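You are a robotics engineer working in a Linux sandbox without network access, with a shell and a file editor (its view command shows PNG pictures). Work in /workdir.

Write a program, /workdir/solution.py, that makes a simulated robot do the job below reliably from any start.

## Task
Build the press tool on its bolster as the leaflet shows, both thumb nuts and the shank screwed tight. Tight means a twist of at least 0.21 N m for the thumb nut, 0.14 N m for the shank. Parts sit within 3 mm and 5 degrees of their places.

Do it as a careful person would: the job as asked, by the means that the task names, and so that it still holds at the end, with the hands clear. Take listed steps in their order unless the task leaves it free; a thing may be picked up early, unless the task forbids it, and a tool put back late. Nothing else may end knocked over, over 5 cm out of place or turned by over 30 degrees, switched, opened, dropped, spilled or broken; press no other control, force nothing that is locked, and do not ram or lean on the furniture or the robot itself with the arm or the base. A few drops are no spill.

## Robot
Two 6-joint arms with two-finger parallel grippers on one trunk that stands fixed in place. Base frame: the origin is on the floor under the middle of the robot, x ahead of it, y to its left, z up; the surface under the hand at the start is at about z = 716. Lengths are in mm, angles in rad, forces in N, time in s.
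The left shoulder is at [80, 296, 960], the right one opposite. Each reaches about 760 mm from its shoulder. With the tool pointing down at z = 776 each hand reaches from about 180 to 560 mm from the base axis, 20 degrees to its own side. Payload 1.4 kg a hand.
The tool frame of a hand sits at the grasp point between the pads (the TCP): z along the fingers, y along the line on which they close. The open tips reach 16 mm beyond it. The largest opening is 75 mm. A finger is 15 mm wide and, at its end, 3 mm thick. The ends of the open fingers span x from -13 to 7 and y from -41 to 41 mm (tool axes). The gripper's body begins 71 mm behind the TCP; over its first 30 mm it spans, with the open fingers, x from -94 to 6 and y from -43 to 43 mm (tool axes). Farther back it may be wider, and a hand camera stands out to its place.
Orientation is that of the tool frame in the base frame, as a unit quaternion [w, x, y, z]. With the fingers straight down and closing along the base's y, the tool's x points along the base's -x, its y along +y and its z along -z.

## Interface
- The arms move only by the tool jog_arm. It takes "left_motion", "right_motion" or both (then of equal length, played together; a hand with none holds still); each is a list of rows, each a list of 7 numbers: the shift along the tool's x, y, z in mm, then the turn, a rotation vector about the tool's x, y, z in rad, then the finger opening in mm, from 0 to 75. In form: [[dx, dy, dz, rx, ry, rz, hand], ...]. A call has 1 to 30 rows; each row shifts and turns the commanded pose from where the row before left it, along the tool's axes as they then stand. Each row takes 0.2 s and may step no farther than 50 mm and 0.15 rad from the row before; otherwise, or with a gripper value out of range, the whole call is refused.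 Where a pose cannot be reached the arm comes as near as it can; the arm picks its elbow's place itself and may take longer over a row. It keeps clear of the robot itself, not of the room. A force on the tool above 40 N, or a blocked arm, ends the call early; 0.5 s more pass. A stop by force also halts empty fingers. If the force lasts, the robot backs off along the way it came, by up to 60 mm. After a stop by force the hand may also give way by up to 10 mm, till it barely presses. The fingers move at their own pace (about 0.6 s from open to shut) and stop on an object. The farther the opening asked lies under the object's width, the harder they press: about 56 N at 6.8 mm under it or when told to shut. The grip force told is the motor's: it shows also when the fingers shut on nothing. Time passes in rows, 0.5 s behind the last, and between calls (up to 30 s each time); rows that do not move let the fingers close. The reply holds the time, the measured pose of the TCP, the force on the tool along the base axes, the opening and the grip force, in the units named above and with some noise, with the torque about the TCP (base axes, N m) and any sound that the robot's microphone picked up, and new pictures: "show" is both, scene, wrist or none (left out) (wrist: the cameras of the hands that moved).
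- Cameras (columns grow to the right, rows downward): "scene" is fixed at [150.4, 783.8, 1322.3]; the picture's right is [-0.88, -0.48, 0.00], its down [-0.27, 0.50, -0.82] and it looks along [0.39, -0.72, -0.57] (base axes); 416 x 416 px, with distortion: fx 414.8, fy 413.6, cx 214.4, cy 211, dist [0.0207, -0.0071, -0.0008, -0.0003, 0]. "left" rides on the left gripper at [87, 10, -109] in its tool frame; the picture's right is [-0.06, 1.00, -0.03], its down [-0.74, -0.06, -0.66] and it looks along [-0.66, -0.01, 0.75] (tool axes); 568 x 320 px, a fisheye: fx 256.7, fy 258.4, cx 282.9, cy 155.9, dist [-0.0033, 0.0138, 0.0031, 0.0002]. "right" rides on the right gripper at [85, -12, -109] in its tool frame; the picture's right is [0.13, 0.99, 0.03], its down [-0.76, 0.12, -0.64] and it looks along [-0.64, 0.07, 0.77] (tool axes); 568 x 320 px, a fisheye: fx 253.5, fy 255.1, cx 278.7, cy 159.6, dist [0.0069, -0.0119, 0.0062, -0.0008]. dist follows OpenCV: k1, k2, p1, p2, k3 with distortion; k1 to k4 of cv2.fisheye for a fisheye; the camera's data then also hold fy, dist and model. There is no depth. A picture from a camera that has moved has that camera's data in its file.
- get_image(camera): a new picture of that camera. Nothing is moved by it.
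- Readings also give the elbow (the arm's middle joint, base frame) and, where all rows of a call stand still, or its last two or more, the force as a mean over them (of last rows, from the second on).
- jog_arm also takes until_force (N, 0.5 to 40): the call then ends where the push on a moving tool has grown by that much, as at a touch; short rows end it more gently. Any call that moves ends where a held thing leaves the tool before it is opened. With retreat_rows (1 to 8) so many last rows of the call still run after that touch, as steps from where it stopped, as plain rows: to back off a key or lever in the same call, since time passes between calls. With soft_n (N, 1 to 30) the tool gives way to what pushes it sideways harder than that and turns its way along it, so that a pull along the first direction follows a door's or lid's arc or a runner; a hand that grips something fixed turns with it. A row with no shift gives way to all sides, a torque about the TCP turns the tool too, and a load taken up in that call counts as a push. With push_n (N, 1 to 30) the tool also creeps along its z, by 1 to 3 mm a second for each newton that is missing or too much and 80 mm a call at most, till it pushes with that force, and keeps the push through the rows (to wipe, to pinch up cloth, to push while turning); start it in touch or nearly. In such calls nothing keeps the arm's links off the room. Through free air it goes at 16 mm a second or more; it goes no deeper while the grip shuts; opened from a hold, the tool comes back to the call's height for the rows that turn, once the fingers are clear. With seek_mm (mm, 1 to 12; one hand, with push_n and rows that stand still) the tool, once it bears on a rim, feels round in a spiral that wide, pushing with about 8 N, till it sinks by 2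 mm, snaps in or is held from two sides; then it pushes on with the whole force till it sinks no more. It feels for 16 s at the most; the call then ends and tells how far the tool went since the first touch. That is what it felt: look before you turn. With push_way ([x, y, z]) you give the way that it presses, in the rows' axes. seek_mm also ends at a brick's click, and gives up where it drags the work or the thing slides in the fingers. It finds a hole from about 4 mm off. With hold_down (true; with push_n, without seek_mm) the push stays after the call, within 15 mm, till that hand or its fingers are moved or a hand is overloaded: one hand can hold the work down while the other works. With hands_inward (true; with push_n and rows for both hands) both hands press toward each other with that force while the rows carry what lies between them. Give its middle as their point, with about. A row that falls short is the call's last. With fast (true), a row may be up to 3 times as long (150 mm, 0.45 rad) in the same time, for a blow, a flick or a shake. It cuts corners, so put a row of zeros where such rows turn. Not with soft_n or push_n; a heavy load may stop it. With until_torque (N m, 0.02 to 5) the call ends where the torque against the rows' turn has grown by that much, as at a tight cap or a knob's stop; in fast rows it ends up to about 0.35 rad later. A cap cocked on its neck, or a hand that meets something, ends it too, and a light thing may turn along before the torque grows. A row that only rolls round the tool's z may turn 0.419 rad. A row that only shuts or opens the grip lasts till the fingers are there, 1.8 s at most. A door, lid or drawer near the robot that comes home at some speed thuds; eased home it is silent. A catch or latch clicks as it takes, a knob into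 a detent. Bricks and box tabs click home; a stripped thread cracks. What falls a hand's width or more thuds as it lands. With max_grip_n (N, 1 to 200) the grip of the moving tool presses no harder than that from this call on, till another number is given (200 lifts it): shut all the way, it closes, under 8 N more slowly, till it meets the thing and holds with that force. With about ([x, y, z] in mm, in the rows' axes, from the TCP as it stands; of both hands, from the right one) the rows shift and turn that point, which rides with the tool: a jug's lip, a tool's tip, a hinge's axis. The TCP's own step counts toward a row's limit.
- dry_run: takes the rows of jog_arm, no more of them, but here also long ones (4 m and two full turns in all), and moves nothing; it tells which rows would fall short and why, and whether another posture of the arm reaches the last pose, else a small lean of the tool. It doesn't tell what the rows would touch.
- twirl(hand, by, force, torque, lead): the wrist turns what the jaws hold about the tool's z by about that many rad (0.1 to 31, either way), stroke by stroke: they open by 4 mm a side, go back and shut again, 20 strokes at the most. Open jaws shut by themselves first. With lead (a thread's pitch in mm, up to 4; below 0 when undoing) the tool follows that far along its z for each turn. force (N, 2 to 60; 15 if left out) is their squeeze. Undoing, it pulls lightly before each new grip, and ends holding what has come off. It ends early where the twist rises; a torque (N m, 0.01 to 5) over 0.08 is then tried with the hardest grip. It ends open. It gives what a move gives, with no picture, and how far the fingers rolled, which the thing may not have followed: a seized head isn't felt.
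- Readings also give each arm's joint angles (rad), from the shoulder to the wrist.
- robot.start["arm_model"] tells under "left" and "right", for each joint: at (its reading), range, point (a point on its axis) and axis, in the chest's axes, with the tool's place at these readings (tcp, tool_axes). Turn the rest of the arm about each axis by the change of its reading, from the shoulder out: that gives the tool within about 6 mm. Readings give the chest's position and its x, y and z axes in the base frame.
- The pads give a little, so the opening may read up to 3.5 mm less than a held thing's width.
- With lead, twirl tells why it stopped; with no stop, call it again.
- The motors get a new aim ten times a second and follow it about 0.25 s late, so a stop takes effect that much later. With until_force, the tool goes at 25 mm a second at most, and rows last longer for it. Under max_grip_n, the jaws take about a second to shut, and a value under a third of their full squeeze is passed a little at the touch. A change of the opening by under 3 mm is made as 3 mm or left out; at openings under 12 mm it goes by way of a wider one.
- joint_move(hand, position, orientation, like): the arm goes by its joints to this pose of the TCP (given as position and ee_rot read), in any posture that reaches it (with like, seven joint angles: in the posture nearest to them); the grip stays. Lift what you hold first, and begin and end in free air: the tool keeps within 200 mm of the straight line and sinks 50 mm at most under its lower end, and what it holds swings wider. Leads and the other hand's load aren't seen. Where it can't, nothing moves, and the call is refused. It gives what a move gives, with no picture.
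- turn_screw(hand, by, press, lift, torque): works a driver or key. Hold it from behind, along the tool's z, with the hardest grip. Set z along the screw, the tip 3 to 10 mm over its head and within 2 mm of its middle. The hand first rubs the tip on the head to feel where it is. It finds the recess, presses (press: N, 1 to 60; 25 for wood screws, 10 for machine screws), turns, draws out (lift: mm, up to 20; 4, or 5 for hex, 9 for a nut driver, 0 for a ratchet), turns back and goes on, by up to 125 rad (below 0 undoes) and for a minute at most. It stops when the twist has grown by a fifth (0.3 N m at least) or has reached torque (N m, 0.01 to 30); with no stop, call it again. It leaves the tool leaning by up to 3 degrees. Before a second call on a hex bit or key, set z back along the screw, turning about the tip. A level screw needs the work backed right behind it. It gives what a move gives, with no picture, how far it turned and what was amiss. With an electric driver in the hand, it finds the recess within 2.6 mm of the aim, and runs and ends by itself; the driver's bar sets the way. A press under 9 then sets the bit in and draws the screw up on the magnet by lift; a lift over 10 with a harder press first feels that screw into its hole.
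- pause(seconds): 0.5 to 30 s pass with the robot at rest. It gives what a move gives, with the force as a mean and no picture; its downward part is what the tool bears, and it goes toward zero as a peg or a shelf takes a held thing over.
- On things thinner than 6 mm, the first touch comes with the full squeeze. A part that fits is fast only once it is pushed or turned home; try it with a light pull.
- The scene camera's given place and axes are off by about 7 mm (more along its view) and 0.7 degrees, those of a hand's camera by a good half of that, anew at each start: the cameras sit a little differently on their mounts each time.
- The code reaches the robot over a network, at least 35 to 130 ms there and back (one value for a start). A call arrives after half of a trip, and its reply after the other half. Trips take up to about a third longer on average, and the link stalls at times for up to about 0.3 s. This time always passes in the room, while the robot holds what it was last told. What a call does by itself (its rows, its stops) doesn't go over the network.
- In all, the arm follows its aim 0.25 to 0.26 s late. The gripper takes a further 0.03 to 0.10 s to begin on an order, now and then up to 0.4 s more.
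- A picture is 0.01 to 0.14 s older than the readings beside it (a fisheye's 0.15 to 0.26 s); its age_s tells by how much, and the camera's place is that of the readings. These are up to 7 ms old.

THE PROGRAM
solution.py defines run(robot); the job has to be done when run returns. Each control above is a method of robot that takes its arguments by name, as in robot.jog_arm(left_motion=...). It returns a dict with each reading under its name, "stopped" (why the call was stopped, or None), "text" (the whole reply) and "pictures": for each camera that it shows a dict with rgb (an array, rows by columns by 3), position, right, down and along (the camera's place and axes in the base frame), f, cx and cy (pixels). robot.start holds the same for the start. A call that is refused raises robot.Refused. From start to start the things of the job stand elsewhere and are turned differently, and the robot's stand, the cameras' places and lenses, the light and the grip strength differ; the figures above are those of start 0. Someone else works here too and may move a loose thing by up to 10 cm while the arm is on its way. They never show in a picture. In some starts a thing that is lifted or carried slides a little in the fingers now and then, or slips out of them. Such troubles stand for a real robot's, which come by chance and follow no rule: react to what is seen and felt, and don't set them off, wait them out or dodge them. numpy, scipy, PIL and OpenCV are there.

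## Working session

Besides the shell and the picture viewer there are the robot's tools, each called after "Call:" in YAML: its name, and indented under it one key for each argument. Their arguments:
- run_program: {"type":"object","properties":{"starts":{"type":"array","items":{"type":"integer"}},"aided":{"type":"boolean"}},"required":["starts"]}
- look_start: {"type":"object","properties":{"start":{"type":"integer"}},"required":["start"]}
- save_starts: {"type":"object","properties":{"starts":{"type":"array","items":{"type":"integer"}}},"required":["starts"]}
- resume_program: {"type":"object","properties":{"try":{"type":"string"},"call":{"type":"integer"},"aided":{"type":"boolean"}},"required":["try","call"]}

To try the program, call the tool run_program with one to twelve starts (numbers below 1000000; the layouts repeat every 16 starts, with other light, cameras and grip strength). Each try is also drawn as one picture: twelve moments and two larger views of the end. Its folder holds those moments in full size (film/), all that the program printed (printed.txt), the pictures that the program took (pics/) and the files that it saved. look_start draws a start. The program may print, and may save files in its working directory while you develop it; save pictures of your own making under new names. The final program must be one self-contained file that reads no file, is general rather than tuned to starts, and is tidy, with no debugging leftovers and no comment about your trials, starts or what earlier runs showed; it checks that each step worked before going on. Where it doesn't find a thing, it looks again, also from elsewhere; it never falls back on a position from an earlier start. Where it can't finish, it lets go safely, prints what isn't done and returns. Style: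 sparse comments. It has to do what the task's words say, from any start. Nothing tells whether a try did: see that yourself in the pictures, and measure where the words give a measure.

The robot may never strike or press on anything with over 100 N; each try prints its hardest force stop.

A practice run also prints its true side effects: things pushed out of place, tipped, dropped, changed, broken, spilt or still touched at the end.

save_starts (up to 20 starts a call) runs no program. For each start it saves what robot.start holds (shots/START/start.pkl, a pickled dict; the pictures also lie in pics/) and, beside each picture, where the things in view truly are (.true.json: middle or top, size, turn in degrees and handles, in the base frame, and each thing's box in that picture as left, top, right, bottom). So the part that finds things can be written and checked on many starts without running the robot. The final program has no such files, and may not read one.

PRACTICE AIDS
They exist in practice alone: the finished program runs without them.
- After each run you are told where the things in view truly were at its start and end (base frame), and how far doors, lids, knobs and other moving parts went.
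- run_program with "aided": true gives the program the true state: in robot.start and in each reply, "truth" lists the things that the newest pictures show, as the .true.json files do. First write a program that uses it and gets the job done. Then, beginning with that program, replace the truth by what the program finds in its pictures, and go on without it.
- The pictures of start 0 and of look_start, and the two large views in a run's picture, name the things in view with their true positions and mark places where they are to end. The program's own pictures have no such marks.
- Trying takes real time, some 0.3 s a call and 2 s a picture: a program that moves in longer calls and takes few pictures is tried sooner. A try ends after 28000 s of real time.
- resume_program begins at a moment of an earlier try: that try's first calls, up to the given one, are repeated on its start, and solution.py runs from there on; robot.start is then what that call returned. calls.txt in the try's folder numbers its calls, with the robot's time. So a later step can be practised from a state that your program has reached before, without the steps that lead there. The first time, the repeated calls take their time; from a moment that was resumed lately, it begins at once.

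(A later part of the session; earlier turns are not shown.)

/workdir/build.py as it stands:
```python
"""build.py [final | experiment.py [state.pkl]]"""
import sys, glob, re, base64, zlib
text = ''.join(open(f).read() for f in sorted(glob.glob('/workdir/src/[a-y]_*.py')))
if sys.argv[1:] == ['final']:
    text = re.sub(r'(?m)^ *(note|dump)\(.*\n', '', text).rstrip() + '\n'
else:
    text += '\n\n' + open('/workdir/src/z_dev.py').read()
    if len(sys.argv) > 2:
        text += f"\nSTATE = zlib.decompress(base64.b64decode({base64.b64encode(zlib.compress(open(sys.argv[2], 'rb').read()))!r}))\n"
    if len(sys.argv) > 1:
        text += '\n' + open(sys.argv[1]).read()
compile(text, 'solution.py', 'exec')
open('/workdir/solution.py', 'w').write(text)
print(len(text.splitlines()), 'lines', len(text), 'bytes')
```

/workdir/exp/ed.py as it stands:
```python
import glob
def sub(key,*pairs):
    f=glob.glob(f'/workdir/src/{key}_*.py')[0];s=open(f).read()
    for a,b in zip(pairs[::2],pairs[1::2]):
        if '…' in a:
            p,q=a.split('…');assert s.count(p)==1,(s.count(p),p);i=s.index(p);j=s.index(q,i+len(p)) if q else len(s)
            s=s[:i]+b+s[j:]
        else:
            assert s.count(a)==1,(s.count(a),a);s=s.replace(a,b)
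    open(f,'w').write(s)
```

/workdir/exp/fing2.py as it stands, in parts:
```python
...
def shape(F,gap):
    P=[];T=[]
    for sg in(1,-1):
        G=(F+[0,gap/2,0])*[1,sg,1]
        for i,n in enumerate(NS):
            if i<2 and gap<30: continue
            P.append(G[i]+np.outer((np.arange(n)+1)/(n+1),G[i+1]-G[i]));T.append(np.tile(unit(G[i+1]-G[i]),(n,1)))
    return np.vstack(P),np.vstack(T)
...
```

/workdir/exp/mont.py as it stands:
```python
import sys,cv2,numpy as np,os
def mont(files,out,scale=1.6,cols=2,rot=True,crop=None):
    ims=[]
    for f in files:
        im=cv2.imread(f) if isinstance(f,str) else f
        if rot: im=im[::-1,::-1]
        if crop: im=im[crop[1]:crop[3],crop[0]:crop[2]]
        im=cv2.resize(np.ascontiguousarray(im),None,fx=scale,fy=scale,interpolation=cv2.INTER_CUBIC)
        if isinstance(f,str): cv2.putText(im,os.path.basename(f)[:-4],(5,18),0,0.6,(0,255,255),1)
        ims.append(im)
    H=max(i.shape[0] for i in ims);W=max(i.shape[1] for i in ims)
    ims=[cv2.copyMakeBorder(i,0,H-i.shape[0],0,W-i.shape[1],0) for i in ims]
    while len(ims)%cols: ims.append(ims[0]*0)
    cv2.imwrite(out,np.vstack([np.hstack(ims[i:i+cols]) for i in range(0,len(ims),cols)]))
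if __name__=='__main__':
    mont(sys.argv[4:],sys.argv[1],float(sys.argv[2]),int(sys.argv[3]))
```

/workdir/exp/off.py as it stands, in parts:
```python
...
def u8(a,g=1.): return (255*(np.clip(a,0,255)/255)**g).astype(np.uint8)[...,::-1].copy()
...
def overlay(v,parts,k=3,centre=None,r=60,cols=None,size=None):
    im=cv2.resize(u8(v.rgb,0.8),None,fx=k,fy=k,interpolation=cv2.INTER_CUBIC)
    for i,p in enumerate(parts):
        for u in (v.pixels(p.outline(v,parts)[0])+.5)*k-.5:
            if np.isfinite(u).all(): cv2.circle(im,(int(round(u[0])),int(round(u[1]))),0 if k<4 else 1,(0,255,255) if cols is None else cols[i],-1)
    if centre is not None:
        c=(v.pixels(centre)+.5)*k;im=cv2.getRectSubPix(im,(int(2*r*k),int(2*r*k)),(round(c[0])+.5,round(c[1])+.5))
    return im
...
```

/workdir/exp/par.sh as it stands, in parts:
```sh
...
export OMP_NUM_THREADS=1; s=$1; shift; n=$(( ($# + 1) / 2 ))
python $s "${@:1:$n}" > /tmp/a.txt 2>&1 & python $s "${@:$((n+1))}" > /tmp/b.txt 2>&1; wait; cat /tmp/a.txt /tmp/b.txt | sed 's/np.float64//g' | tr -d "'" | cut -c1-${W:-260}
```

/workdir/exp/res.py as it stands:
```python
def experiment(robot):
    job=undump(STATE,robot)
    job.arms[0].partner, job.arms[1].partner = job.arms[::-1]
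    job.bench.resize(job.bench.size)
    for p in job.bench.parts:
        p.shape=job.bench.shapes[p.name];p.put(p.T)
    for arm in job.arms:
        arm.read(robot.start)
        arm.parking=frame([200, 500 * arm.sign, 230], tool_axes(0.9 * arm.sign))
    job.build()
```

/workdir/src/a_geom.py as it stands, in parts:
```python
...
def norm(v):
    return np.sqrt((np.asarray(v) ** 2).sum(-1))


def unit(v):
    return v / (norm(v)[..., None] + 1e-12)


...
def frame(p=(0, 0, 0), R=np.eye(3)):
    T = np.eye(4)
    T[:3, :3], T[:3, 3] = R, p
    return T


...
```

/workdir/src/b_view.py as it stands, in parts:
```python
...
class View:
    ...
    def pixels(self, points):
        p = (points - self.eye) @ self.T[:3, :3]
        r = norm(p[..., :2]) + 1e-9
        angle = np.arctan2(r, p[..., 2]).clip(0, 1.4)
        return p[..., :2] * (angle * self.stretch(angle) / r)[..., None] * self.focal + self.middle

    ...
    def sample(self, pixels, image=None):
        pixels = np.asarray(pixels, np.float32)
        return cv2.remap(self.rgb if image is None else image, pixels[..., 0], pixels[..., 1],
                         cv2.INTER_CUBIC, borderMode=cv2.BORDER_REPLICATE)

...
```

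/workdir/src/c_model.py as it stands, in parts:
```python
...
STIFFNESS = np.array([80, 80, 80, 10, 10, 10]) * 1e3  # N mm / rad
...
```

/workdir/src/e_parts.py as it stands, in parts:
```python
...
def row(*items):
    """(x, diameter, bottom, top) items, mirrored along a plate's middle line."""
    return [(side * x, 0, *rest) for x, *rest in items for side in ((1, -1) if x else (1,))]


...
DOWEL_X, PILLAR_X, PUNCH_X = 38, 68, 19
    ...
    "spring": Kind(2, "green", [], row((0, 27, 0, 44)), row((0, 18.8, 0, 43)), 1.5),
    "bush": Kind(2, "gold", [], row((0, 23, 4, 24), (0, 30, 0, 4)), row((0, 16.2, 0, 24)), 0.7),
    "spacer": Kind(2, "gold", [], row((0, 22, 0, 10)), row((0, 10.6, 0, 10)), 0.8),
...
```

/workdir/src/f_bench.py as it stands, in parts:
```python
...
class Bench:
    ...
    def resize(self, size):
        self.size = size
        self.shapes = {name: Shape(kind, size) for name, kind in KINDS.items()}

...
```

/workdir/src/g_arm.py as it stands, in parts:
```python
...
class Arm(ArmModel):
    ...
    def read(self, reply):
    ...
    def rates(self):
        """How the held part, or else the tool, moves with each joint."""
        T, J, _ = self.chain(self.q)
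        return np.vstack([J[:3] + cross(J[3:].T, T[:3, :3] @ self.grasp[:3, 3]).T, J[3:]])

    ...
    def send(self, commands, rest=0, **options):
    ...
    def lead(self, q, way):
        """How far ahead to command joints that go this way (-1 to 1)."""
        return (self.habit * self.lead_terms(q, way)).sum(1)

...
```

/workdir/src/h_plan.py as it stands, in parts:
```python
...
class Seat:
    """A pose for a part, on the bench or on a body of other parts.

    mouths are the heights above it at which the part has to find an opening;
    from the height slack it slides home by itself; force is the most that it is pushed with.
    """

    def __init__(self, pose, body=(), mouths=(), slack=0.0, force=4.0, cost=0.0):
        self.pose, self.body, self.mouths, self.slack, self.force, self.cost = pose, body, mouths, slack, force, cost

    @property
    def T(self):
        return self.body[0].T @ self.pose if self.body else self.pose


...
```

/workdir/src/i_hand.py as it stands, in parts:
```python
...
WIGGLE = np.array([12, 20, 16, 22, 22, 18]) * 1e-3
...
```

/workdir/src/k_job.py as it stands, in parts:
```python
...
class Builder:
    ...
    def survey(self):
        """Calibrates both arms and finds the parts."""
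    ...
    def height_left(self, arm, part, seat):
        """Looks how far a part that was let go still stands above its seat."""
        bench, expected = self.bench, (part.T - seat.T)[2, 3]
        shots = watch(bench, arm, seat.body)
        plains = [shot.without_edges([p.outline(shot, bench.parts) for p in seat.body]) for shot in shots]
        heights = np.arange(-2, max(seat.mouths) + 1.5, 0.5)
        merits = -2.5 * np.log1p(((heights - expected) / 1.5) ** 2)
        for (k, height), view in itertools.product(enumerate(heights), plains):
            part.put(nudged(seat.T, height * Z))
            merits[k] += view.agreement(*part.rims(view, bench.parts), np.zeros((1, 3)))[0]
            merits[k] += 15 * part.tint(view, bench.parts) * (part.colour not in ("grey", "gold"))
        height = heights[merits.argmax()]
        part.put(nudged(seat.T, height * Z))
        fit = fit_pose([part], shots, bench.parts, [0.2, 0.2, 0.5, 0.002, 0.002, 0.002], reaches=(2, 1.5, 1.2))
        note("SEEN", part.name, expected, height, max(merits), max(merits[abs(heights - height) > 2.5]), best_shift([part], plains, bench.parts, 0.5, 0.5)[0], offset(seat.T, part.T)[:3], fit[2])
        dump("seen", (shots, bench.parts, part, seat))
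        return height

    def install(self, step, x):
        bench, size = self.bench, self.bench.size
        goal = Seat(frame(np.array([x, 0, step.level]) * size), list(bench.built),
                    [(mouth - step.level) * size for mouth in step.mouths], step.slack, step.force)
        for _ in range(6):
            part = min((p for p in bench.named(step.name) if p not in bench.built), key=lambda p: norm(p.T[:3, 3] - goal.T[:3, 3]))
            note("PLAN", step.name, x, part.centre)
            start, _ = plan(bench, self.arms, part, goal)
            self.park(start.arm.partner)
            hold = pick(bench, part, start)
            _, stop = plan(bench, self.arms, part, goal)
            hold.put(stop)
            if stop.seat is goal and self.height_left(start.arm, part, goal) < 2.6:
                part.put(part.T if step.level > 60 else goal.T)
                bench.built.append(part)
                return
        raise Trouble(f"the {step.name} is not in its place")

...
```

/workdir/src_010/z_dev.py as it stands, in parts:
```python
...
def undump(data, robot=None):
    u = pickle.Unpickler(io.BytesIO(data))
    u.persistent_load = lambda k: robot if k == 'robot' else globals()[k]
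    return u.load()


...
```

```bash
cd /workdir && ./lg 021_start9 | grep -vE "trim|reach|route|way|confirm|align|look " | cut -c1-130 | head -90
```

```text
[0 0] PLAN bush 68 [299.7 453.6 11.6]
[8 645] GRIP bush -1.31 [0.2 0.3 0.6]
[9 645] track [1 0] 0 [0.5 0 0 0 -0.9 0] 0.64
[13 652] lookout 2.16 0.98 [318.7 -79.4 178.3] [-244.7 -66.7 92.6]
[18 658] track [0 0] 0 [0.7 0 -0.7 -0.3 1.6 0] 0.60
[18 658] SIGHT [-5.7 -7.4 52.2] [-5.8 14.6 -16.1]
[22 662] track [0 0] 0 [0.5 0 -0.7 -0.2 -0.6 0] 0.68
[22 662] SIGHT [2.2 -2.2 41.8] [-9.3 -4.1 0]
[28 671] track [-3 3] 0 [0.2 -0.2 -0.1 0 -54.9 0] 0.76
[28 671] SIGHT [0.4 4.4 29.2] [61.1 -4.1 -26.7]
[28 671] PECK bush 0 [0 0] [-1.8 1 -7.1] [0.4 4.4] -7.69
[29 674] lower 0.00 [1.2 1.3 9.9] [23 -12.2 -17.1] [0.3 -0.9 3.5]
[30 676] lower 0.00 [1.4 1.1 0.5] [18.9 -16.9 -16.7] [-0.6 0.4 3]
[31 677] lower 0.00 [1.5 1.2 -0.1] [14.8 -13.8 -13.7] [2.6 -2.7 4]
[36 680] SEEN bush 0.00 0.00 68.53 51.78 0.41 [-0.1 -0.1 0.2] 0.64
[36 680] PLAN punch plate 0 [543.9 -340.2 23.3]
[46 701] GRIP punch plate -0.05 [0.2 0.8 0.6]
[47 701] track [0 0] 0 [0 0 0 3 0.1 -1.9] 0.94
[51 711] lookout 1.94 0.97 [343.2 80.3 180.3] [-234.6 96.4 92.6]
[56 717] track [0 0] 0 [0 -0.1 -0.2 1.4 0.5 -1.5] 0.78
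[56 717] SIGHT [2.7 3.8 47.7] [6.5 -6.7 1.5]
[61 724] track [0 1] 0 [-0.5 0 0 2.7 -1.8 -0.9] 0.88
[61 724] SIGHT [2.8 0 39.2] [6 -11.7 -2.4]
[68 735] track [0 1] 0 [-0.1 0.1 -0.6 2.1 0.3 -1.3] 0.89
[68 735] SIGHT [-3.1 -1.9 24] [-7.7 24 1.7]
[68 735] PECK punch plate 0 [0 0] [-2.8 -1.7 -8.7] [-3.1 -1.9] -8.40
[72 741] track [0 0] 0 [0.2 0 -0.5 3.5 -1.6 -1.4] 0.91
[72 741] SIGHT [2.4 2.7 26.1] [6.2 -4 0.6]
[79 752] track [0 0] 0 [0.2 0 0 4.8 0.4 -1.6] 0.89
[79 752] SIGHT [-0.5 0.1 16.1] [-11.1 11.6 1.3]
[79 752] PECK punch plate 0 [0 0] [-0.7 -0.1 -3.5] [-0.5 0.1] -2.48
[80 755] lower 0.00 [-0.3 -0.2 11] [-11.1 -3 2.2] [8.1 6.2 8]
[81 757] lower 0.00 [-0.3 0.1 11] [-8.9 -3.7 2.2] [8.6 7.5 9]
[82 760] lower 6.00 [0.1 -0.3 10.4] [-8 -7.8 2.1] [-2.3 -0.5 11]
[84 760] track [-1 0] 103 [0.1 0 0 -1.7 -2 -2.1] 0.87
[84 760] SIGHT [-0.8 -0.8 10.8] [-107.9 2.1 5.4]
[88 766] track [0 0] 0 [0.4 0 -0.2 0.4 -2.3 -2.4] 0.92
[88 766] SIGHT [1.7 1.4 24.8] [7.7 -9.2 -1.3]
[92 770] track [0 0] 0 [0.2 0 -0.2 0.2 -3.3 -2.4] 0.93
[92 770] SIGHT [-1 -0.5 16.7] [-0.3 7.6 -1.3]
[92 770] PECK punch plate 0 [0 0] [-1.3 -0.2 -3] [-1 -0.5] -2.64
[93 774] lower 0.00 [0.2 -1.8 13.7] [-6.3 0.4 -5.6] [1.1 2.5 6.4]
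[94 776] lower 6.00 [-0.3 0 10.1] [-5.2 0.8 -3] [5.1 3.6 10.3]
[95 779] lower 6.00 [-0.7 0.5 10.2] [-5.2 1.3 -2.2] [2.3 2.3 9.7]
[96 781] lower 12.00 [-0.9 2.8 0.1] [3.2 7.8 3.2] [-0.3 0.3 12.9]
[97 783] lower 12.00 [0.2 1.2 0] [2.8 7.6 -1.6] [2.3 1.3 13.2]
[102 787] SEEN punch plate 0.00 1.50 298.05 160.63 0.62 [-0.4 0.6 1.6] 0.86
[102 787] PLAN thin punch -19 [531.3 23.9 23.3]
[116 816] GRIP thin punch -1.58 [-0.5 0 1.3]
[117 816] track [0 0] 0 [0.1 -0.1 0 0.8 0 0] 0.79
[121 823] lookout 1.99 1.04 [287.3 -68.7 156] [-211.5 -140 92.6]
[126 829] track [0 1] 0 [-0.3 0 -0.2 -0.9 -3.8 0] 0.78
[126 829] SIGHT [-2 -1.9 47.9] [1.7 8.5 -0.6]
[129 832] track [0 0] 0 [0.1 -0.1 -0.1 0.2 4.2 0] 0.75
[129 832] SIGHT [3.5 -2.2 45.6] [-2.5 -4.7 -2.8]
[133 836] track [0 1] 0 [-0.1 -0.1 -0.8 0.2 4.4 0] 0.66
[133 836] SIGHT [-0.7 1.1 28.7] [21.8 20.7 3]
[133 836] PECK thin punch 0 [0 0] [-0.8 1.3 -10.1] [-0.7 1.1] -8.15
[134 838] lower 0.00 [-1.1 0.6 11] [7.5 6.6 2.9] [7.5 -6.2 7.2]
[139 842] SEEN thin punch 0.00 9.00 29.48 15.93 0.42 [-0.1 0.1 9.4] 0.81
[139 842] PLAN thin punch -19 [445.6 -42.7 77.2]
[148 859] GRIP thin punch -1.38 [0.1 0.8 -0.3]
[149 859] track [0 0] 0 [0 0 0 0 0 0] 0.38
[149 859] lookout 4.99 3.84 [321.4 71.3 119.8] [-243.9 69.4 92.6]
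[154 865] track [-1 1] 0 [-0.1 0 -0.7 0 -7.8 0] 0.77
[154 865] SIGHT [-0.5 1.6 9.1] [6.8 5.3 3.1]
[159 868] SEEN thin punch 0.00 10.00 19.10 7.90 0.29 [0 -0.1 9.4] 0.76
[159 868] PLAN thin punch -19 [445.7 -42.9 77.3]
[168 884] GRIP thin punch -1.38 [0.3 0.5 1.1]
[169 884] track [0 0] 0 [0 0 0 0 0 0] 0.50
[169 884] lookout 4.33 3.18 [321.7 71.1 119.9] [-244 69.4 92.6]
[174 890] track [0 0] 0 [-0.6 0 -0.1 -0.1 -3.5 0] 0.71
[174 890] SIGHT [-0.2 0.5 9.6] [2.8 -1.9 0.5]
[179 894] SEEN thin punch 0.00 10.00 20.57 10.40 0.31 [-0.2 0 9.4] 0.73
[179 894] PLAN thin punch -19 [445.5 -42.8 77.2]
[189 911] GRIP thin punch -1.38 [0.5 -1 0.8]
[190 911] track [0 0] 0 [0 0 0 0 0 0] 0.25
[190 911] lookout 4.79 3.84 [328 46.2 119.8] [-243.9 69.5 92.6]
[195 918] track [0 1] 0 [-0.8 -0.1 -0.9 0.1 -10.7 0] 0.84
[195 918] SIGHT [-0.4 1 9.3] [10.2 5.1 0.3]
[200 922] SEEN thin punch 0.00 9.00 21.51 7.47 0.35 [-0.1 0 9.3] 0.68
[200 922] PLAN thin punch -19 [445.7 -42.8 77.2]
[214 948] GRIP thin punch -1.38 [0.4 0.8 0.8]
[215 948] track [0 0] 0 [0 0 0 0 0 0] 0.57
[215 948] lookout 4.79 3.84 [327.6 46.4 119.8] [-243.9 69.6 92.6]
[220 955] track [0 1] 0 [-0.4 0 -0.8 -0.1 -1.3 0] 0.67
[220 955] SIGHT [-0.7 0.4 9.2] [1.1 4.2 1.3]
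[225 959] SEEN thin punch 0.00 9.50 20.58 12.46 0.30 [-0.1 0 9.3] 0.65
[225 959] PLAN thin punch -19 [445.6 -42.8 77.2]
[232 971] GRIP thin punch -1.08 [-0.6 -1.7 -0.4]
```

```bash
cd /workdir && cat > exp/v1.py <<'EOF'
# usage: v1.py mm size files... : raw + overlay of sight/grip/seen dumps (all shots)
exec(open('/workdir/exp/off.py').read())
mm,size=int(sys.argv[1]),int(sys.argv[2]);ims=[]
for f in sys.argv[3:]:
    d=undump(open(f,'rb').read());shots,parts,part=d[:3]
    body=list(d[3].body) if len(d)>3 else []
    ps=[part]+[p for p in body if p is not part]
    for shot in (shots if isinstance(shots,list) else [shots])[int(os.environ.get('W',0)):]:
        c=part.T[:3,3]+float(os.environ.get('UP',5))*Z;r=mm*256/norm(shot.eye-c)
        for q in ([],ps):
            ims.append(cv2.resize(overlay(shot,q,size/2/r,c,r,cols=[(0,255,255)]+[(255,0,255)]*30),(size,size))[::-1,::-1])
cv2.imwrite('/workdir/pics/v1.png',np.vstack([np.hstack(ims[0::2]),np.hstack(ims[1::2])]) if len(ims)>2 else np.hstack(ims))
EOF
UP=25 python exp/v1.py 70 520 runs/021_start9/0139_seen.pkl
```

```text
(no output)
```

View /workdir/pics/v1.png

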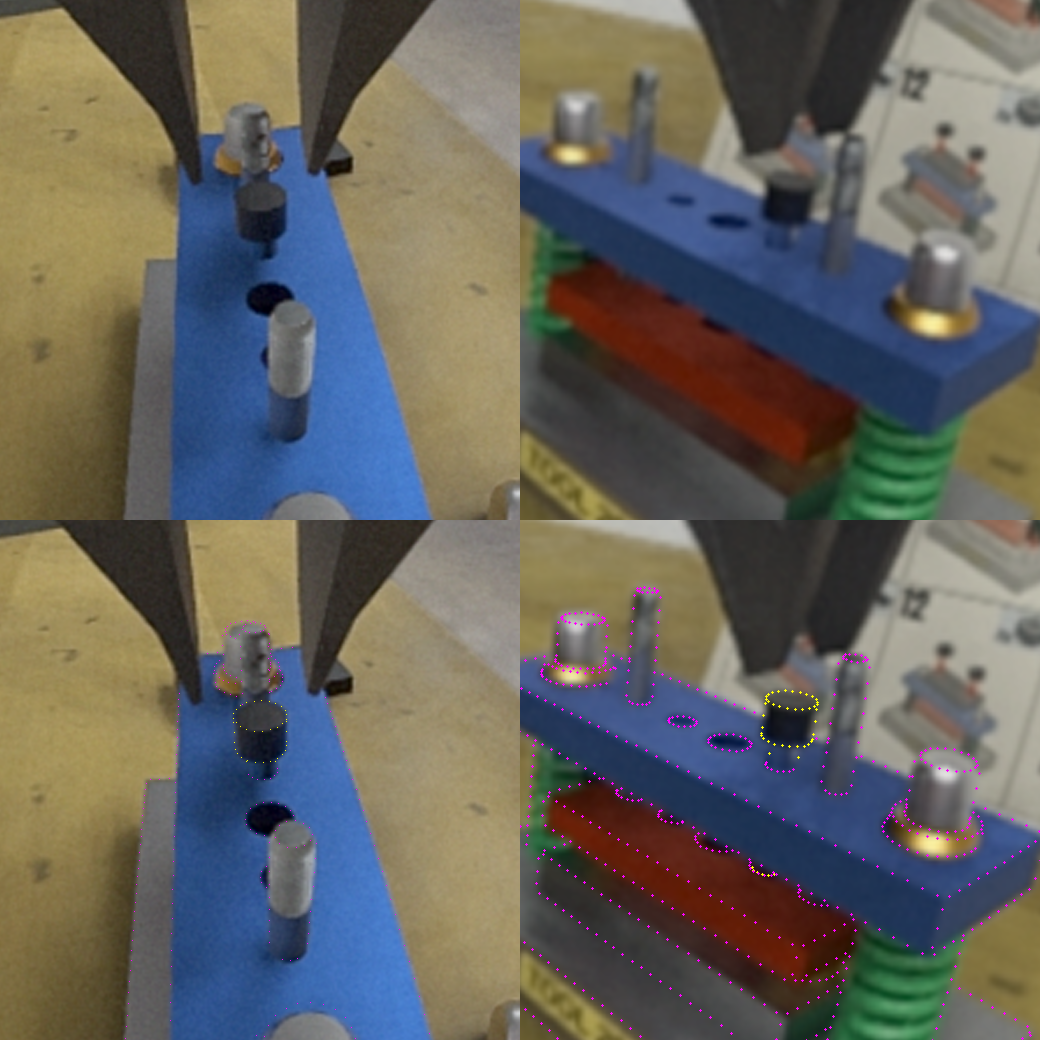

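```bash
cd /workdir/exp && export OMP_NUM_THREADS=1 && cat > e.py <<'EOF'
from ed import sub
sub('e', 'row((0, 23, 4, 24), (0, 30, 0, 4))', 'row((0, 23, 6, 20), (0, 19, 20, 24), (0, 30, 0, 6))')
sub('k', '''# The leaflet's steps…class Builder''', '''# The leaflet's steps: the plate that gives the place, places along it, levels of the seat and of the openings,
# free slide, push and sideways push.
Step = namedtuple("Step", "name base places level mouths slack force stir", defaults=[0])
STEPS = [Step("dowel", "bolster", (-DOWEL_X, DOWEL_X), 4, [22], 0, 18),
         Step("die plate", "bolster", (0,), 22, [62], 0, 18),
         Step("spacer", "bolster", (-DOWEL_X, DOWEL_X), 36, [62], 12, 12),
         Step("stripper plate", "bolster", (0,), 46, [62], 0, 18),
         Step("pillar", "bolster", (-PILLAR_X, PILLAR_X), 4, [22], 0, 18),
         Step("spring", "bolster", (-PILLAR_X, PILLAR_X), 22, [104], 20, 6),
         Step("bush", "bolster", (-PILLAR_X, PILLAR_X), 66, [104], 15, 18),
         Step("punch plate", "bolster", (0,), 72, [104, 88], 0, 18),
         Step("thick punch", "punch plate", (0,), -24, [14], 15, 12, 4),
         Step("thin punch", "punch plate", (-PUNCH_X, PUNCH_X), -24, [14], 15, 12, 4),
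         Step("head plate", "punch plate", (0,), 24, [48], 0, 18)]


''', '''        goal = Seat(…        for _ in range(6):''', '''        goal = Seat(frame(np.array([x, 0, step.level]) * size), sorted(bench.built, key=lambda p: p.name != step.base),
                    [(mouth - step.level) * size for mouth in step.mouths], step.slack, step.force, step.stir)
''', 'part.T if step.level > 60 else goal.T', 'goal.T if part.shape.round else part.T',
 '[0.2, 0.2, 0.5, 0.002, 0.002, 0.002]', '[0.5, 0.5, 0.5, 0.004, 0.004, 0.006]')
sub('h', '''force is the most that it is pushed with.''', '''force and stir are the most that it is pushed with, down and sideways.''',
'''force=4.0, cost=0.0):
        self.pose, self.body, self.mouths, self.slack, self.force, self.cost = pose, body, mouths, slack, force, cost
''', '''force=4.0, stir=0.0, cost=0.0):
        self.pose, self.body, self.mouths, self.slack = pose, body, mouths, slack
        self.force, self.stir, self.cost = force, stir, cost
''')
sub('i', '''            push = -force…            before, height''', '''            beats = np.arange(len(path))[::-1, None] * (force > 0)
            stir = min(seat.stir, force / 2) * np.sin(2.6 * beats + [0, np.pi / 2, 0]) * [1, 1, 0] * (beats > 0)
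            push = (stir - force * Z) @ arm.rates()[:3] / STIFFNESS
            push = push / max(1, abs(push).max() / 0.3) + WIGGLE * np.sin(beats * [1.6, 1.9, 1.4, 1.5, 1.3, 1.7])
            arm.send([q + arm.lead(q, way) + extra for q, extra in zip(path, push)])
''')
EOF
python e.py; cd ..; ./lg 021_start9 | grep -E " way" | cut -c1-200 | sed 's/np.float64//g; s/np.int64//g; s/array//g'; ls runs/021_start9/*state*
```

```text
[0 0] way 2.09 [(([300., 454., 0]), (0), 0, (0.0)), (([450., 41., 64]), (0), 0, (0.09))]
[9 645] way 2.09 [(([299., 452., 0]), (0), 0, (0.0)), (([450., 41., 64]), (0), 0, (0.09))]
[36 680] way 2.71 [(([544., -340., 0]), (1), 6, (0.28)), (([447., -24., 68]), (1), 6, (0.43))]
[47 701] way 2.43 [(([544., -340., 0]), (1), 6, (0.0)), (([447., -24., 68]), (1), 6, (0.43))]
[102 787] way 4.23 [(([531., 24., 0]), (0), 24, (0.61)), (([446., -43., 45]), (0), 24, (1.62))]
[117 816] way 3.62 [(([530., 24., 0]), (0), 24, (0.0)), (([446., -43., 45]), (0), 24, (1.62))]
[139 842] way 3.40 [(([446., -43., 54]), (1), 6, (0.36)), (([446., -43., 45]), (1), 6, (1.03))]
[149 859] way 3.03 [(([445., -43., 54]), (1), 6, (0.0)), (([446., -43., 45]), (1), 6, (1.03))]
[159 868] way 3.40 [(([446., -43., 54]), (1), 6, (0.37)), (([446., -43., 45]), (1), 6, (1.03))]
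[169 884] way 3.03 [(([445., -43., 54]), (1), 6, (0.0)), (([446., -43., 45]), (1), 6, (1.03))]
[179 894] way 3.38 [(([446., -43., 54]), (1), 6, (0.35)), (([446., -43., 45]), (1), 6, (1.03))]
[190 911] way 3.03 [(([445., -43., 54]), (1), 6, (0.0)), (([446., -43., 45]), (1), 6, (1.03))]
[200 922] way 3.40 [(([446., -43., 54]), (1), 6, (0.37)), (([446., -43., 45]), (1), 6, (1.03))]
[215 948] way 3.03 [(([445., -43., 54]), (1), 6, (0.0)), (([446., -43., 45]), (1), 6, (1.03))]
[225 959] way 3.38 [(([446., -43., 54]), (1), 6, (0.35)), (([446., -43., 45]), (1), 6, (1.03))]
[233 971] way 3.03 [(([444., -43., 54]), (1), 6, (0.0)), (([446., -43., 45]), (1), 6, (1.03))]
runs/021_start9/0000_state_bush.pkl
runs/021_start9/0036_state_punch_plate.pkl
runs/021_start9/0102_state_thin_punch.pkl
```

```bash
cd /workdir && ls runs/020_start9/film | head -20 | tr '\n' ' '; python -c "
import cv2,glob
for f in sorted(glob.glob('runs/020_start9/film/*'))[:2]+sorted(glob.glob('runs/020_start9/film/*'))[-2:]: print(f,cv2.imread(f).shape)"; ls -d runs/006_* | wc -l
```

```text
00_0s.png 01_27s.png 02_65s.png 03_92s.png 04_149s.png 05_211s.png 06_269s.png 07_374s.png 08_470s.png 09_590s.png 10_812s.png 11_893s.png runs/020_start9/film/00_0s.png (400, 640, 3)
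runs/020_start9/film/01_27s.png (400, 640, 3)
runs/020_start9/film/10_812s.png (400, 640, 3)
runs/020_start9/film/11_893s.png (400, 640, 3)
12
```

```bash
cd /workdir/exp && export OMP_NUM_THREADS=1 && cat > t22.py <<'EOF'
exec(open('/workdir/exp/off.py').read())
def leaf(b,shots,step=0.5):
    P=b.leaflet.points;o=P[2];u=unit(P[0]-P[2]);v=unit(P[1]-P[0]);W=norm(P[0]-P[2])
    g=o+np.arange(0,W,step)[None,:,None]*u+np.arange(310,0,-step)[:,None,None]*v;t=0;n=1e-30
    for s in shots:
        px=s.pixels(g);w=s.sample(px,s.open_pixels).clip(0,1).round()*(200/norm(s.eye-g))**30
        t=t+w[...,None]*s.sample(px);n=n+w[...,None]
    return u8(t/n)
ims=[]
for s in sys.argv[1:]:
    job,shots=undump(open(glob.glob(f'../runs/020_start{s}/*survey.pkl')[0],'rb').read())
    ims.append(cv2.resize(leaf(job.bench,shots),(700,520)))
cv2.imwrite('../pics/v1.png',np.vstack([np.hstack(ims[:2]),np.hstack(ims[2:])]))
EOF
python t22.py 9 7 10 11
```

```text
(no output)
```

View /workdir/pics/v1.png

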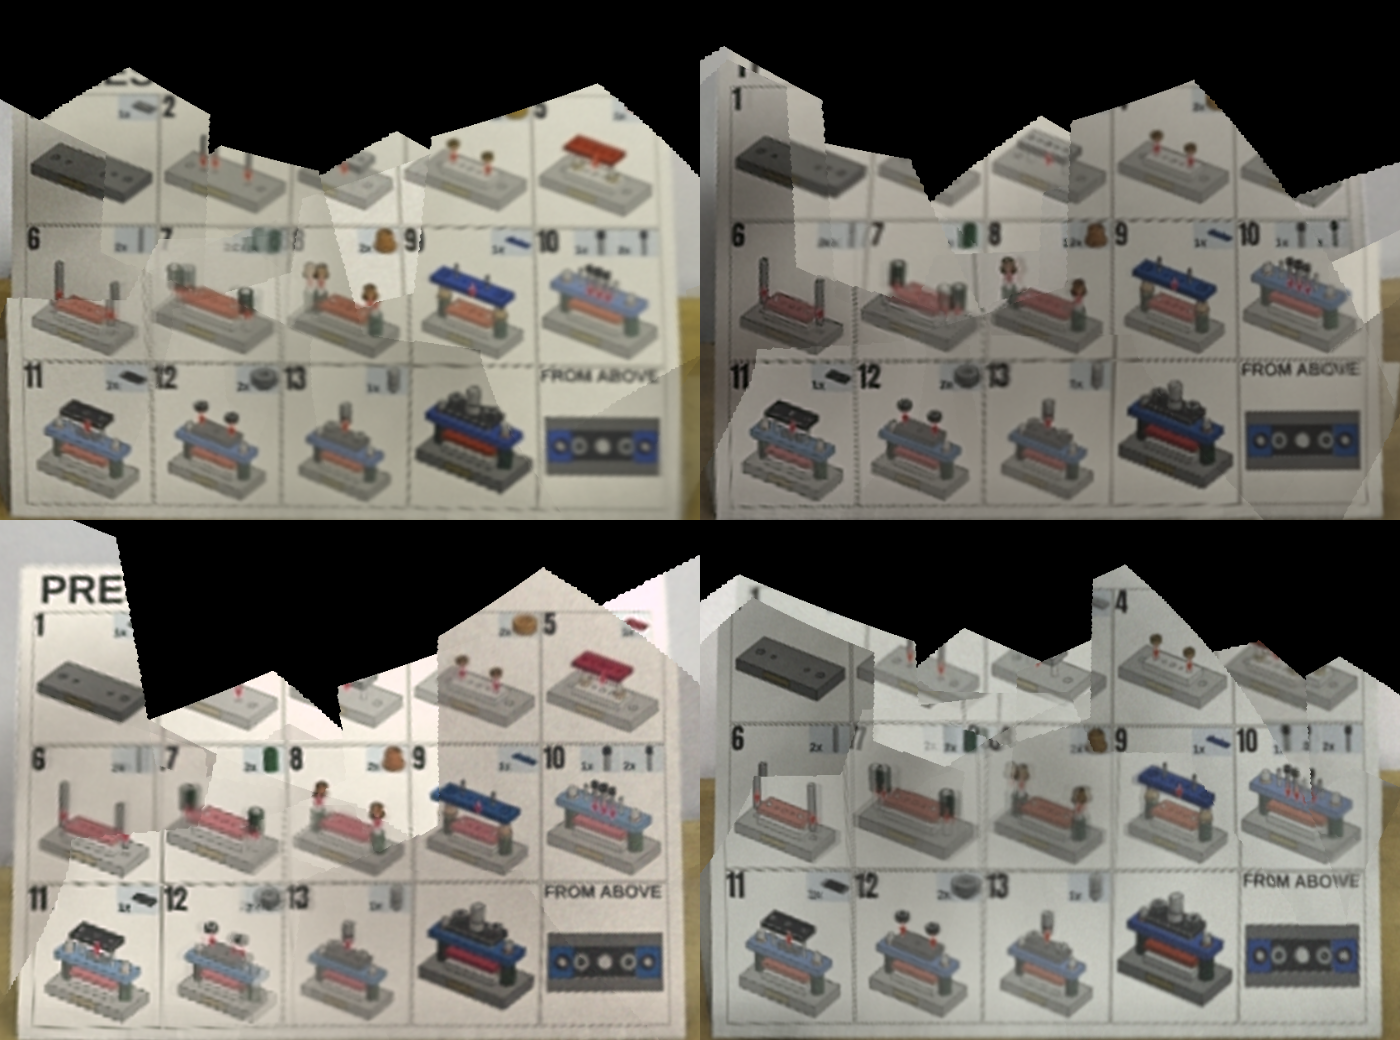

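```bash
cd /workdir/exp && cat > e.py <<'EOF'
from ed import sub
a='         Step("thick punch", "punch plate", (0,), -24, [14], 15, 12, 4),\n'
sub('k', a, '', '         Step("head plate"', a+'         Step("head plate"')
EOF
python e.py; cd ..; python build.py exp/res.py runs/021_start9/0102_state_thin_punch.pkl
```

```text
1865 lines 511949 bytes
```

Call:
resume_program:
  try: "021_start9"
  call: 102

```text
start 9: the program ran to its end; ended at 174 s after 2 calls; force stops 1, the hardest at 44 N; side effects: pt bolster is still touched; picture: runs/022_start9/film.png
truly, at the start (base frame, mm): guide pillar middle [488.0, 359.0, 771.0], turned -70.0 degrees; long dowel middle [524.0, 264.0, 751.0], turned -87.0 degrees; brass spacer middle [651.0, 324.0, 724.0], turned 97.0 degrees; pillar spring middle [342.0, 354.0, 740.0], turned 147.0 degrees; bronze guide bush middle [359.0, 435.0, 731.0], turned -35.0 degrees; guide pillar middle [506.0, 312.0, 771.0], turned 85.0 degrees; long dowel middle [541.0, 217.0, 751.0], turned -65.0 degrees; brass spacer middle [335.0, -114.0, 724.0], turned -9.0 degrees; pillar spring middle [719.0, 256.0, 740.0], turned 58.0 degrees; bronze guide bush middle [313.0, 451.0, 731.0], turned 50.0 degrees; die plate middle [326.0, -9.0, 726.0], turned -67.0 degrees; stripper plate middle [360.0, -368.0, 724.0], turned 91.0 degrees; punch plate middle [555.0, -341.0, 742.0], turned -105.0 degrees; thin punch middle [352.0, 165.0, 742.0], turned -26.0 degrees; thick punch middle [604.0, 438.0, 742.0], turned 134.0 degrees; thin punch middle [543.0, 23.0, 742.0], turned 144.0 degrees
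truly, at the end (base frame, mm): guide pillar middle [488.0, 359.0, 771.0], turned -70.0 degrees; long dowel middle [523.0, 265.0, 751.0], turned -87.0 degrees; brass spacer middle [651.0, 324.0, 724.0], turned 97.0 degrees; pillar spring middle [342.0, 354.0, 740.0], turned 147.0 degrees; bronze guide bush middle [359.0, 435.0, 731.0], turned -35.0 degrees; guide pillar middle [506.0, 312.0, 771.0], turned 85.0 degrees; long dowel middle [457.0, -63.0, 753.0], turned -104.0 degrees; brass spacer middle [335.0, -114.0, 724.0], turned -9.0 degrees; pillar spring middle [719.0, 256.0, 740.0], turned 58.0 degrees; bronze guide bush middle [313.0, 451.0, 731.0], turned 50.0 degrees; die plate middle [326.0, -9.0, 726.0], turned -67.0 degrees; stripper plate middle [360.0, -368.0, 724.0], turned 91.0 degrees; punch plate middle [555.0, -341.0, 742.0], turned -105.0 degrees; thin punch middle [352.0, 165.0, 742.0], turned -26.0 degrees; head plate middle [431.0, -215.0, 725.0], turned -171.0 degrees; thumb nut middle [335.0, 288.0, 727.0], turned 134.0 degrees
EXC <run_path>.Trouble: the left arm was stopped: stopped in row 22 (left hand): the force on the tool passed its limit at 44 N (the readings are from after the stop); the commanded pose is now the measured one
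```

```bash
cd /workdir && head -3 runs/021_start9/calls.txt | cut -c1-150; wc -l runs/021_start9/calls.txt
```

```text
1 3.1 s jog_arm
2 5.2 s jog_arm
3 5.3 s get_image
623 runs/021_start9/calls.txt
```

```bash
cd /workdir && python - <<'EOF'
s=open('build.py').read()
s=s.replace('''    if len(sys.argv) > 1:
''','''        text += f"DEV.calls = {int(sys.argv[2].split('/')[-1][:4])}\\n"
    if len(sys.argv) > 1:
''')
open('build.py','w').write(s)
EOF
cp runs/021_start9/0102_state_thin_punch.pkl runs/021_start9/0482_state_thin_punch.pkl; rm -r runs/022_start9/pics; python build.py exp/res.py runs/021_start9/0482_state_thin_punch.pkl
cat > sm <<'EOF'
#!/bin/bash
# summary of a run: sm 011 3 5 ...
r=$1; shift
for s in "$@"; do echo -n "== $s"; ./lg ${r}_start$s/ | grep -E "PECK|SEEN|GRIP|!!|TROUBLE|TIGHT|lower [1-9]" | sed -e 's/ plate//; s/thin punch/thin/; s/thick punch/thick/; s/thumb nut/nut/; s/^\[\([0-9]*\) [0-9]*\]/\1/' | tr -d '[]' | awk -v from=${FROM:-0} '$1>=from{ if ($2=="GRIP") printf "\n%s %s g%.1f",$1,$3,$4; else if ($2=="PECK") printf " P(%s %s %.1f)",$10,$11,$12; else if ($2=="lower") printf " L%d:%s",$3,$6; else if ($2=="SEEN") printf " S%.1f(%s %s %s) m%d/%d e%s",$4,$9,$10,$11,$6,$7,$8; else printf " %s",$0}'; echo; done
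EOF
```

```text
1866 lines 511965 bytesrm: cannot remove 'runs/022_start9/pics': No such file or directory
```

Call:
resume_program:
  try: "021_start9"
  call: 482

```text
start 9: the program ran to its end; ended at 1471 s after 451 calls; force stops 0; side effects: none; picture: runs/023_start9/film.png
truly, at the start (base frame, mm): guide pillar middle [488.0, 359.0, 771.0], turned -70.0 degrees; long dowel middle [524.0, 264.0, 751.0], turned -87.0 degrees; brass spacer middle [651.0, 324.0, 724.0], turned 97.0 degrees; pillar spring middle [342.0, 354.0, 740.0], turned 147.0 degrees; bronze guide bush middle [359.0, 435.0, 731.0], turned -35.0 degrees; guide pillar middle [506.0, 312.0, 771.0], turned 85.0 degrees; long dowel middle [541.0, 217.0, 751.0], turned -65.0 degrees; brass spacer middle [335.0, -114.0, 724.0], turned -9.0 degrees; pillar spring middle [719.0, 256.0, 740.0], turned 58.0 degrees; bronze guide bush middle [313.0, 451.0, 731.0], turned 50.0 degrees; die plate middle [326.0, -9.0, 726.0], turned -67.0 degrees; stripper plate middle [360.0, -368.0, 724.0], turned 91.0 degrees; punch plate middle [555.0, -341.0, 742.0], turned -105.0 degrees; thin punch middle [352.0, 165.0, 742.0], turned -26.0 degrees; thick punch middle [604.0, 438.0, 742.0], turned 134.0 degrees; thin punch middle [543.0, 23.0, 742.0], turned 144.0 degrees
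truly, at the end (base frame, mm): guide pillar middle [463.0, 41.0, 771.0], turned -25.0 degrees; pillar spring middle [463.0, 40.0, 762.0], turned 35.0 degrees; bronze guide bush middle [452.0, -91.0, 795.0], turned -88.0 degrees; guide pillar middle [453.0, -91.0, 771.0], turned -115.0 degrees; pillar spring middle [453.0, -91.0, 762.0], turned -23.0 degrees; bronze guide bush middle [463.0, 41.0, 795.0], turned 88.0 degrees; die plate middle [459.0, -25.0, 747.0], turned -94.0 degrees; stripper plate middle [458.0, -25.0, 768.0], turned -94.0 degrees; punch plate middle [458.0, -25.0, 812.0], turned 85.0 degrees; head plate middle [457.0, -26.0, 818.0], turned -94.0 degrees; thumb nut middle [335.0, 288.0, 727.0], turned 134.0 degrees; thumb nut middle [337.0, 231.0, 727.0], turned 95.0 degrees; shank middle [367.0, 25.0, 731.0], turned -17.0 degrees; pin stand middle [489.0, 279.0, 731.0], turned -70.0 degrees
```

```bash
cd /workdir && ./sm 023 9
```

```text
== 9
493 thin g-1.6 P(0 -0.7 -6.9) L6:8.1 L6:7.1 L12:7.4 L6:-0.6 S0.0(-0.1 0 -0.1) m43/13 e0.53
538 thin g-1.4 P(-0.7 -0.3 -6.9) L6:19 L6:19.2 L12:7.3 L12:7 L6:8.2 L12:7.9 L6:7.4 L12:7.1 L6:8.2 L12:7.8 P(0.1 1.3 0.0) P(-0.2 0.4 0.3) P(0.2 0.4 0.4) L4:21.2 P(-0.3 0.6 -14.7) L6:21.7 L6:22 L12:21.4 L6:21.5 L12:21.3 L6:20.4 L12:6.9 L12:-0.3 S0.0(1.1 0.3 0.2) m45/28 e0.54
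663 thick g-1.3 P(-0.7 1.9 0.2) P(-0.2 -0.4 -4.4) S0.0(-1 -0.2 0.4) m42/15 e0.49
707 head g-0.1 P(-1 -0.6 0.1) P(-0.2 -1.1 0.1) P(-0.5 0.8 0.2) P(2.5 1.2 5.5) P(-0.6 -1 0.4) P(-0.1 -0.7 4.2) P(0.7 -1.1 4.1) P(1.4 0 4.0) P(-1.2 -0.1 0.6) P(-1 1.4 0.3) P(-0.3 -2 -0.5) P(1.3 -0.3 -0.1) P(-1.3 1.8 0.0) P(-1 0.3 -0.1) P(1.3 -0.4 3.3) P(0.6 2 0.2) P(0.2 -1.2 -0.5) L4:7.4 P(-0.6 -1.1 -15.6) L6:5.4 L6:6.2 L12:6 L6:0.5 L6:0.8 S0.8(-0.3 -0.8 0.3) m182/104 e0.62
```

```bash
cd /workdir && ./lg 023_start9 | awk -F'[][ ]' '$2>=700 && $2<790' | grep -vE "route|confirm|lookout" | sed 's/np.float64//g; s/np.int64//g; s/array//g; s/^\[\([0-9]*\) [0-9]*\]/\1/' | grep -vE " look |align [0-9] " | cut -c1-110 | head -100
```

```text
702 reach 0 [1.8 -0.1 -1.1] [0.1 -0.8 0] 1.11
703 reach 0 [1.4 -0.2 -4.6] [0 -0.2 0] 4.69
704 trim [0 12 0 -17 3 0] left [-5 -4 1 -2 4 -1]
704 reach 1 [1.9 -1.7 1.9] [-0.1 -0.4 -0.2] 2.63
705 trim [-6 -5 0 0 0 0] left [4 -1 0 1 1 1]
705 reach 2 [-0.4 2.5 0.2] [-0.2 -0.1 0.2] 1.85
706 trim [7 0 0 0 0 0] left [3 1 0 0 1 -1]
706 reach 3 [-0.3 1.1 -0.3] [-0.2 0 0.1] 0.90
707 GRIP head plate -0.05 [0.2 -0.8 0.2]
708 track [0 0] 0 [0 -0.1 0 0.9 1 -6.6] 0.99
708 way 2.51 [(([420., -214., 0]), (1), 6, (0.0)), (([446., -24., 93]), (1), 6, (0.51))]
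716 align 17 [-0.2 -0.7 0.5 0.4 -0.5 -3.2] 0.65
717 align 17 [-0.6 0 0.5 6.3 -1.9 -6.9] 0.77
717 track [0 1] 0 [-0.3 0 -0.2 1.3 -3.3 -7.5] 0.94
717 SIGHT [-4.6 4.1 23.5] [-0.5 20.7 15]
717 reach 0 [4.7 -4.1 5.8] [0.5 -1.7 -1] 4.69
718 trim [-8 -12 0 -8 13 6] left [4 -12 0 -6 3 -1]
718 reach 1 [0.9 2.2 5.7] [0.9 -1.5 0.3] 3.60
719 trim [4 -13 0 -10 4 0] left [-4 -9 -6 9 -2 -1]
719 reach 2 [-0.3 -2.6 5.7] [0.6 -0.6 -0.2] 3.25
720 trim [-4 -13 0 5 0 0] left [-4 -11 5 2 0 -1]
720 reach 3 [-0.1 -2.9 3.8] [0.5 -0.5 -0.2] 2.47
721 trim [-4 -9 0 5 0 0] left [-1 -9 -3 12 0 2]
721 reach 4 [-2.4 -1.9 4.8] [0.4 -0.3 0] 2.89
722 align 17 [0 0.4 0.4 -0.4 0.4 -0.1] 0.49
723 align 17 [-0.5 -0.1 0.5 6.5 -1.3 -6] 0.75
723 track [0 0] 0 [-0.2 0 0.3 0.3 -1.5 -6.6] 0.86
723 SIGHT [2.9 1.4 24.5] [4 -4.2 -6.6]
723 reach 0 [-2.6 -1.2 4.3] [0.2 -0.3 1.7] 6.13
724 trim [0 -10 0 12 -4 -6] left [0 -10 0 3 3 -3]
724 reach 1 [-0.1 -0.9 4.3] [0.1 -0.9 1] 2.56
725 trim [0 -10 0 3 3 -4] left [0 -4 -10 5 5 1]
725 reach 2 [1.2 -0.6 4.1] [0.1 -1.1 -0.6] 3.21
726 trim [0 -9 0 -3 7 0] left [1 -10 2 -5 3 0]
726 reach 3 [0.9 0.4 3.8] [0.3 -1 -0.5] 2.59
727 trim [0 -9 0 -4 0 0] left [0 -9 -5 0 0 0]
727 reach 4 [1 0.6 5.4] [0.4 -1.1 -0.5] 3.14
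729 align 17 [-0.1 0.4 0.6 0 -0.3 -2.6] 0.60
730 align 17 [-0.5 0 0.5 6.5 -1.1 -6.2] 0.74
730 track [0 0] 0 [0.1 0 -0.4 0.7 -1.4 -6.2] 0.87
730 SIGHT [-1 -0.6 23.3] [1.9 9.5 6.3]
730 PECK head plate 0 [0 0] [-0.6 0.2 0.1] [-1 -0.6] 0.08
730 reach 0 [1.2 0.6 6] [0.3 -1.1 -0.4] 3.29
731 trim [0 -13 0 -6 4 6] left [0 -6 -1 3 1 2]
731 reach 1 [-0.6 -0.4 4.6] [0 -0.6 -0.2] 2.39
732 trim [3 -9 0 0 7 6] left [1 -4 -1 2 1 0]
732 reach 2 [-1 -0.2 2] [0 -0.1 0.2] 1.12
733 align 17 [-0.2 -0.5 0.4 -0.2 -1 -0.6] 0.49
734 align 17 [-0.5 0 0.5 6.2 -1.3 -6.8] 0.76
734 track [0 0] 0 [0 0 0.2 1.3 3.6 -6.2] 0.88
734 SIGHT [2.4 2.4 27.3] [4.9 -9.5 -5.6]
734 reach 0 [-1.4 -1.8 1.5] [0.1 0 1.4] 4.84
735 trim [0 -4 0 9 2 -6] left [0 -4 -7 0 1 3]
735 reach 1 [1.3 0.6 2.9] [0.7 -0.6 -1.1] 3.29
736 trim [0 -7 0 -6 2 4] left [0 -5 0 -1 1 4]
736 reach 2 [0 0.1 2.2] [0.6 -0.3 -1.1] 1.41
737 trim [0 -6 0 0 0 4] left [0 -6 -6 4 0 0]
737 reach 3 [0.3 0.2 3.8] [0.6 -0.4 -0.1] 1.48
738 trim [0 -9 0 0 0 0] left [0 -9 -4 5 0 0]
738 reach 4 [0 -0.3 4.8] [0.6 -0.3 -0.1] 1.64
740 align 17 [-0.1 0.4 0.6 0 -0.1 -2.6] 0.60
741 align 17 [-0.4 0 0.5 6.6 -0.5 -6.3] 0.74
741 track [0 0] 0 [0 0 -0.2 0.8 -3.6 -5.3] 0.86
741 SIGHT [-0.2 -1.1 23.3] [-1.6 -2.7 2.3]
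741 PECK head plate 1 [0.2 0] [0 0.1 -0.1] [-0.2 -1.1] 0.11
741 reach 0 [0.4 0.9 5.9] [0.5 -0.4 -0.2] 3.09
742 trim [0 -13 0 -3 -2 2] left [0 -3 -8 4 0 -1]
742 reach 1 [0.9 0.6 4.7] [0.2 -0.3 0.1] 2.43
743 trim [0 -10 0 -3 0 0] left [-1 -3 -3 0 -1 0]
743 reach 2 [0.8 0.3 2.4] [0 0 0] 1.25
744 align 17 [-0.1 0.5 0.7 0 0.1 -3.1] 0.59
745 align 17 [-0.5 -0.1 0.5 6.5 -1.6 -6.3] 0.75
745 track [0 0] 0 [-0.1 0 0.1 0 0.1 -4.7] 0.87
745 SIGHT [0 0.5 26.6] [8.3 -10.8 -0.8]
745 reach 0 [0.8 -0.2 2.2] [-0.1 0.1 0.2] 1.79
746 trim [0 -4 0 0 3 -2] left [0 -3 -2 1 1 -2]
746 reach 1 [0.7 0 2.4] [0 0.1 0.3] 1.70
747 trim [0 -4 0 0 2 -3] left [0 -4 0 0 2 -1]
747 reach 2 [0.7 0.1 2.5] [0 0.1 -0.1] 1.50
748 trim [0 -4 0 0 2 0] left [0 -5 2 0 -3 0]
748 reach 3 [-0.2 0.5 2.1] [0.2 0.4 -0.2] 1.32
749 trim [0 -3 0 0 -3 0] left [-1 -2 -1 1 1 0]
749 reach 4 [0.5 -0.4 1.9] [0 0.3 -0.5] 1.48
751 align 17 [0 0.4 0.7 0.1 -0.1 -3.4] 0.59
752 align 17 [-0.6 0 0.6 5.6 -1 -6.7] 0.74
752 track [-1 2] 0 [0.6 0.7 0.6 0 9.7 -6.2] 0.69
752 SIGHT [-0.5 0.8 23.3] [-3.3 -11.4 4.6]
752 PECK head plate 2 [0.2 -0.2] [-0.5 0.2 1.3] [-0.5 0.8] 0.16
752 reach 0 [0.9 -1 5.9] [0.6 0.1 -0.3] 3.12
753 trim [-6 -13 0 0 -9 0] left [-3 -8 -3 0 -3 0]
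753 reach 1 [1.4 -0.6 5.9] [0.4 -0.2 -0.2] 3.11
754 trim [-4 -12 0 0 -5 -2] left [-1 -10 -1 0 -2 -1]
754 reach 2 [0.7 0.8 5.2] [0.3 -0.2 0.1] 2.68
755 trim [0 -11 0 -3 0 0] left [0 -10 -5 8 -1 0]
755 reach 3 [-0.8 -0.3 6.4] [0 0.1 0] 3.21
756 trim [0 0 -25 24 0 0] left [0 0 -5 5 1 0]
756 reach 4 [0 0 0.9] [-0.1 0.1 0] 0.48
757 align 17 [0 0.2 0.7 0.2 -0.5 -3.7] 0.61
758 align 17 [-0.4 0 0.5 6.5 -1.3 -6.4] 0.74
758 track [0 -2] -20 [0.5 0 -0.7 0.4 8.5 -4.9] 0.84
```

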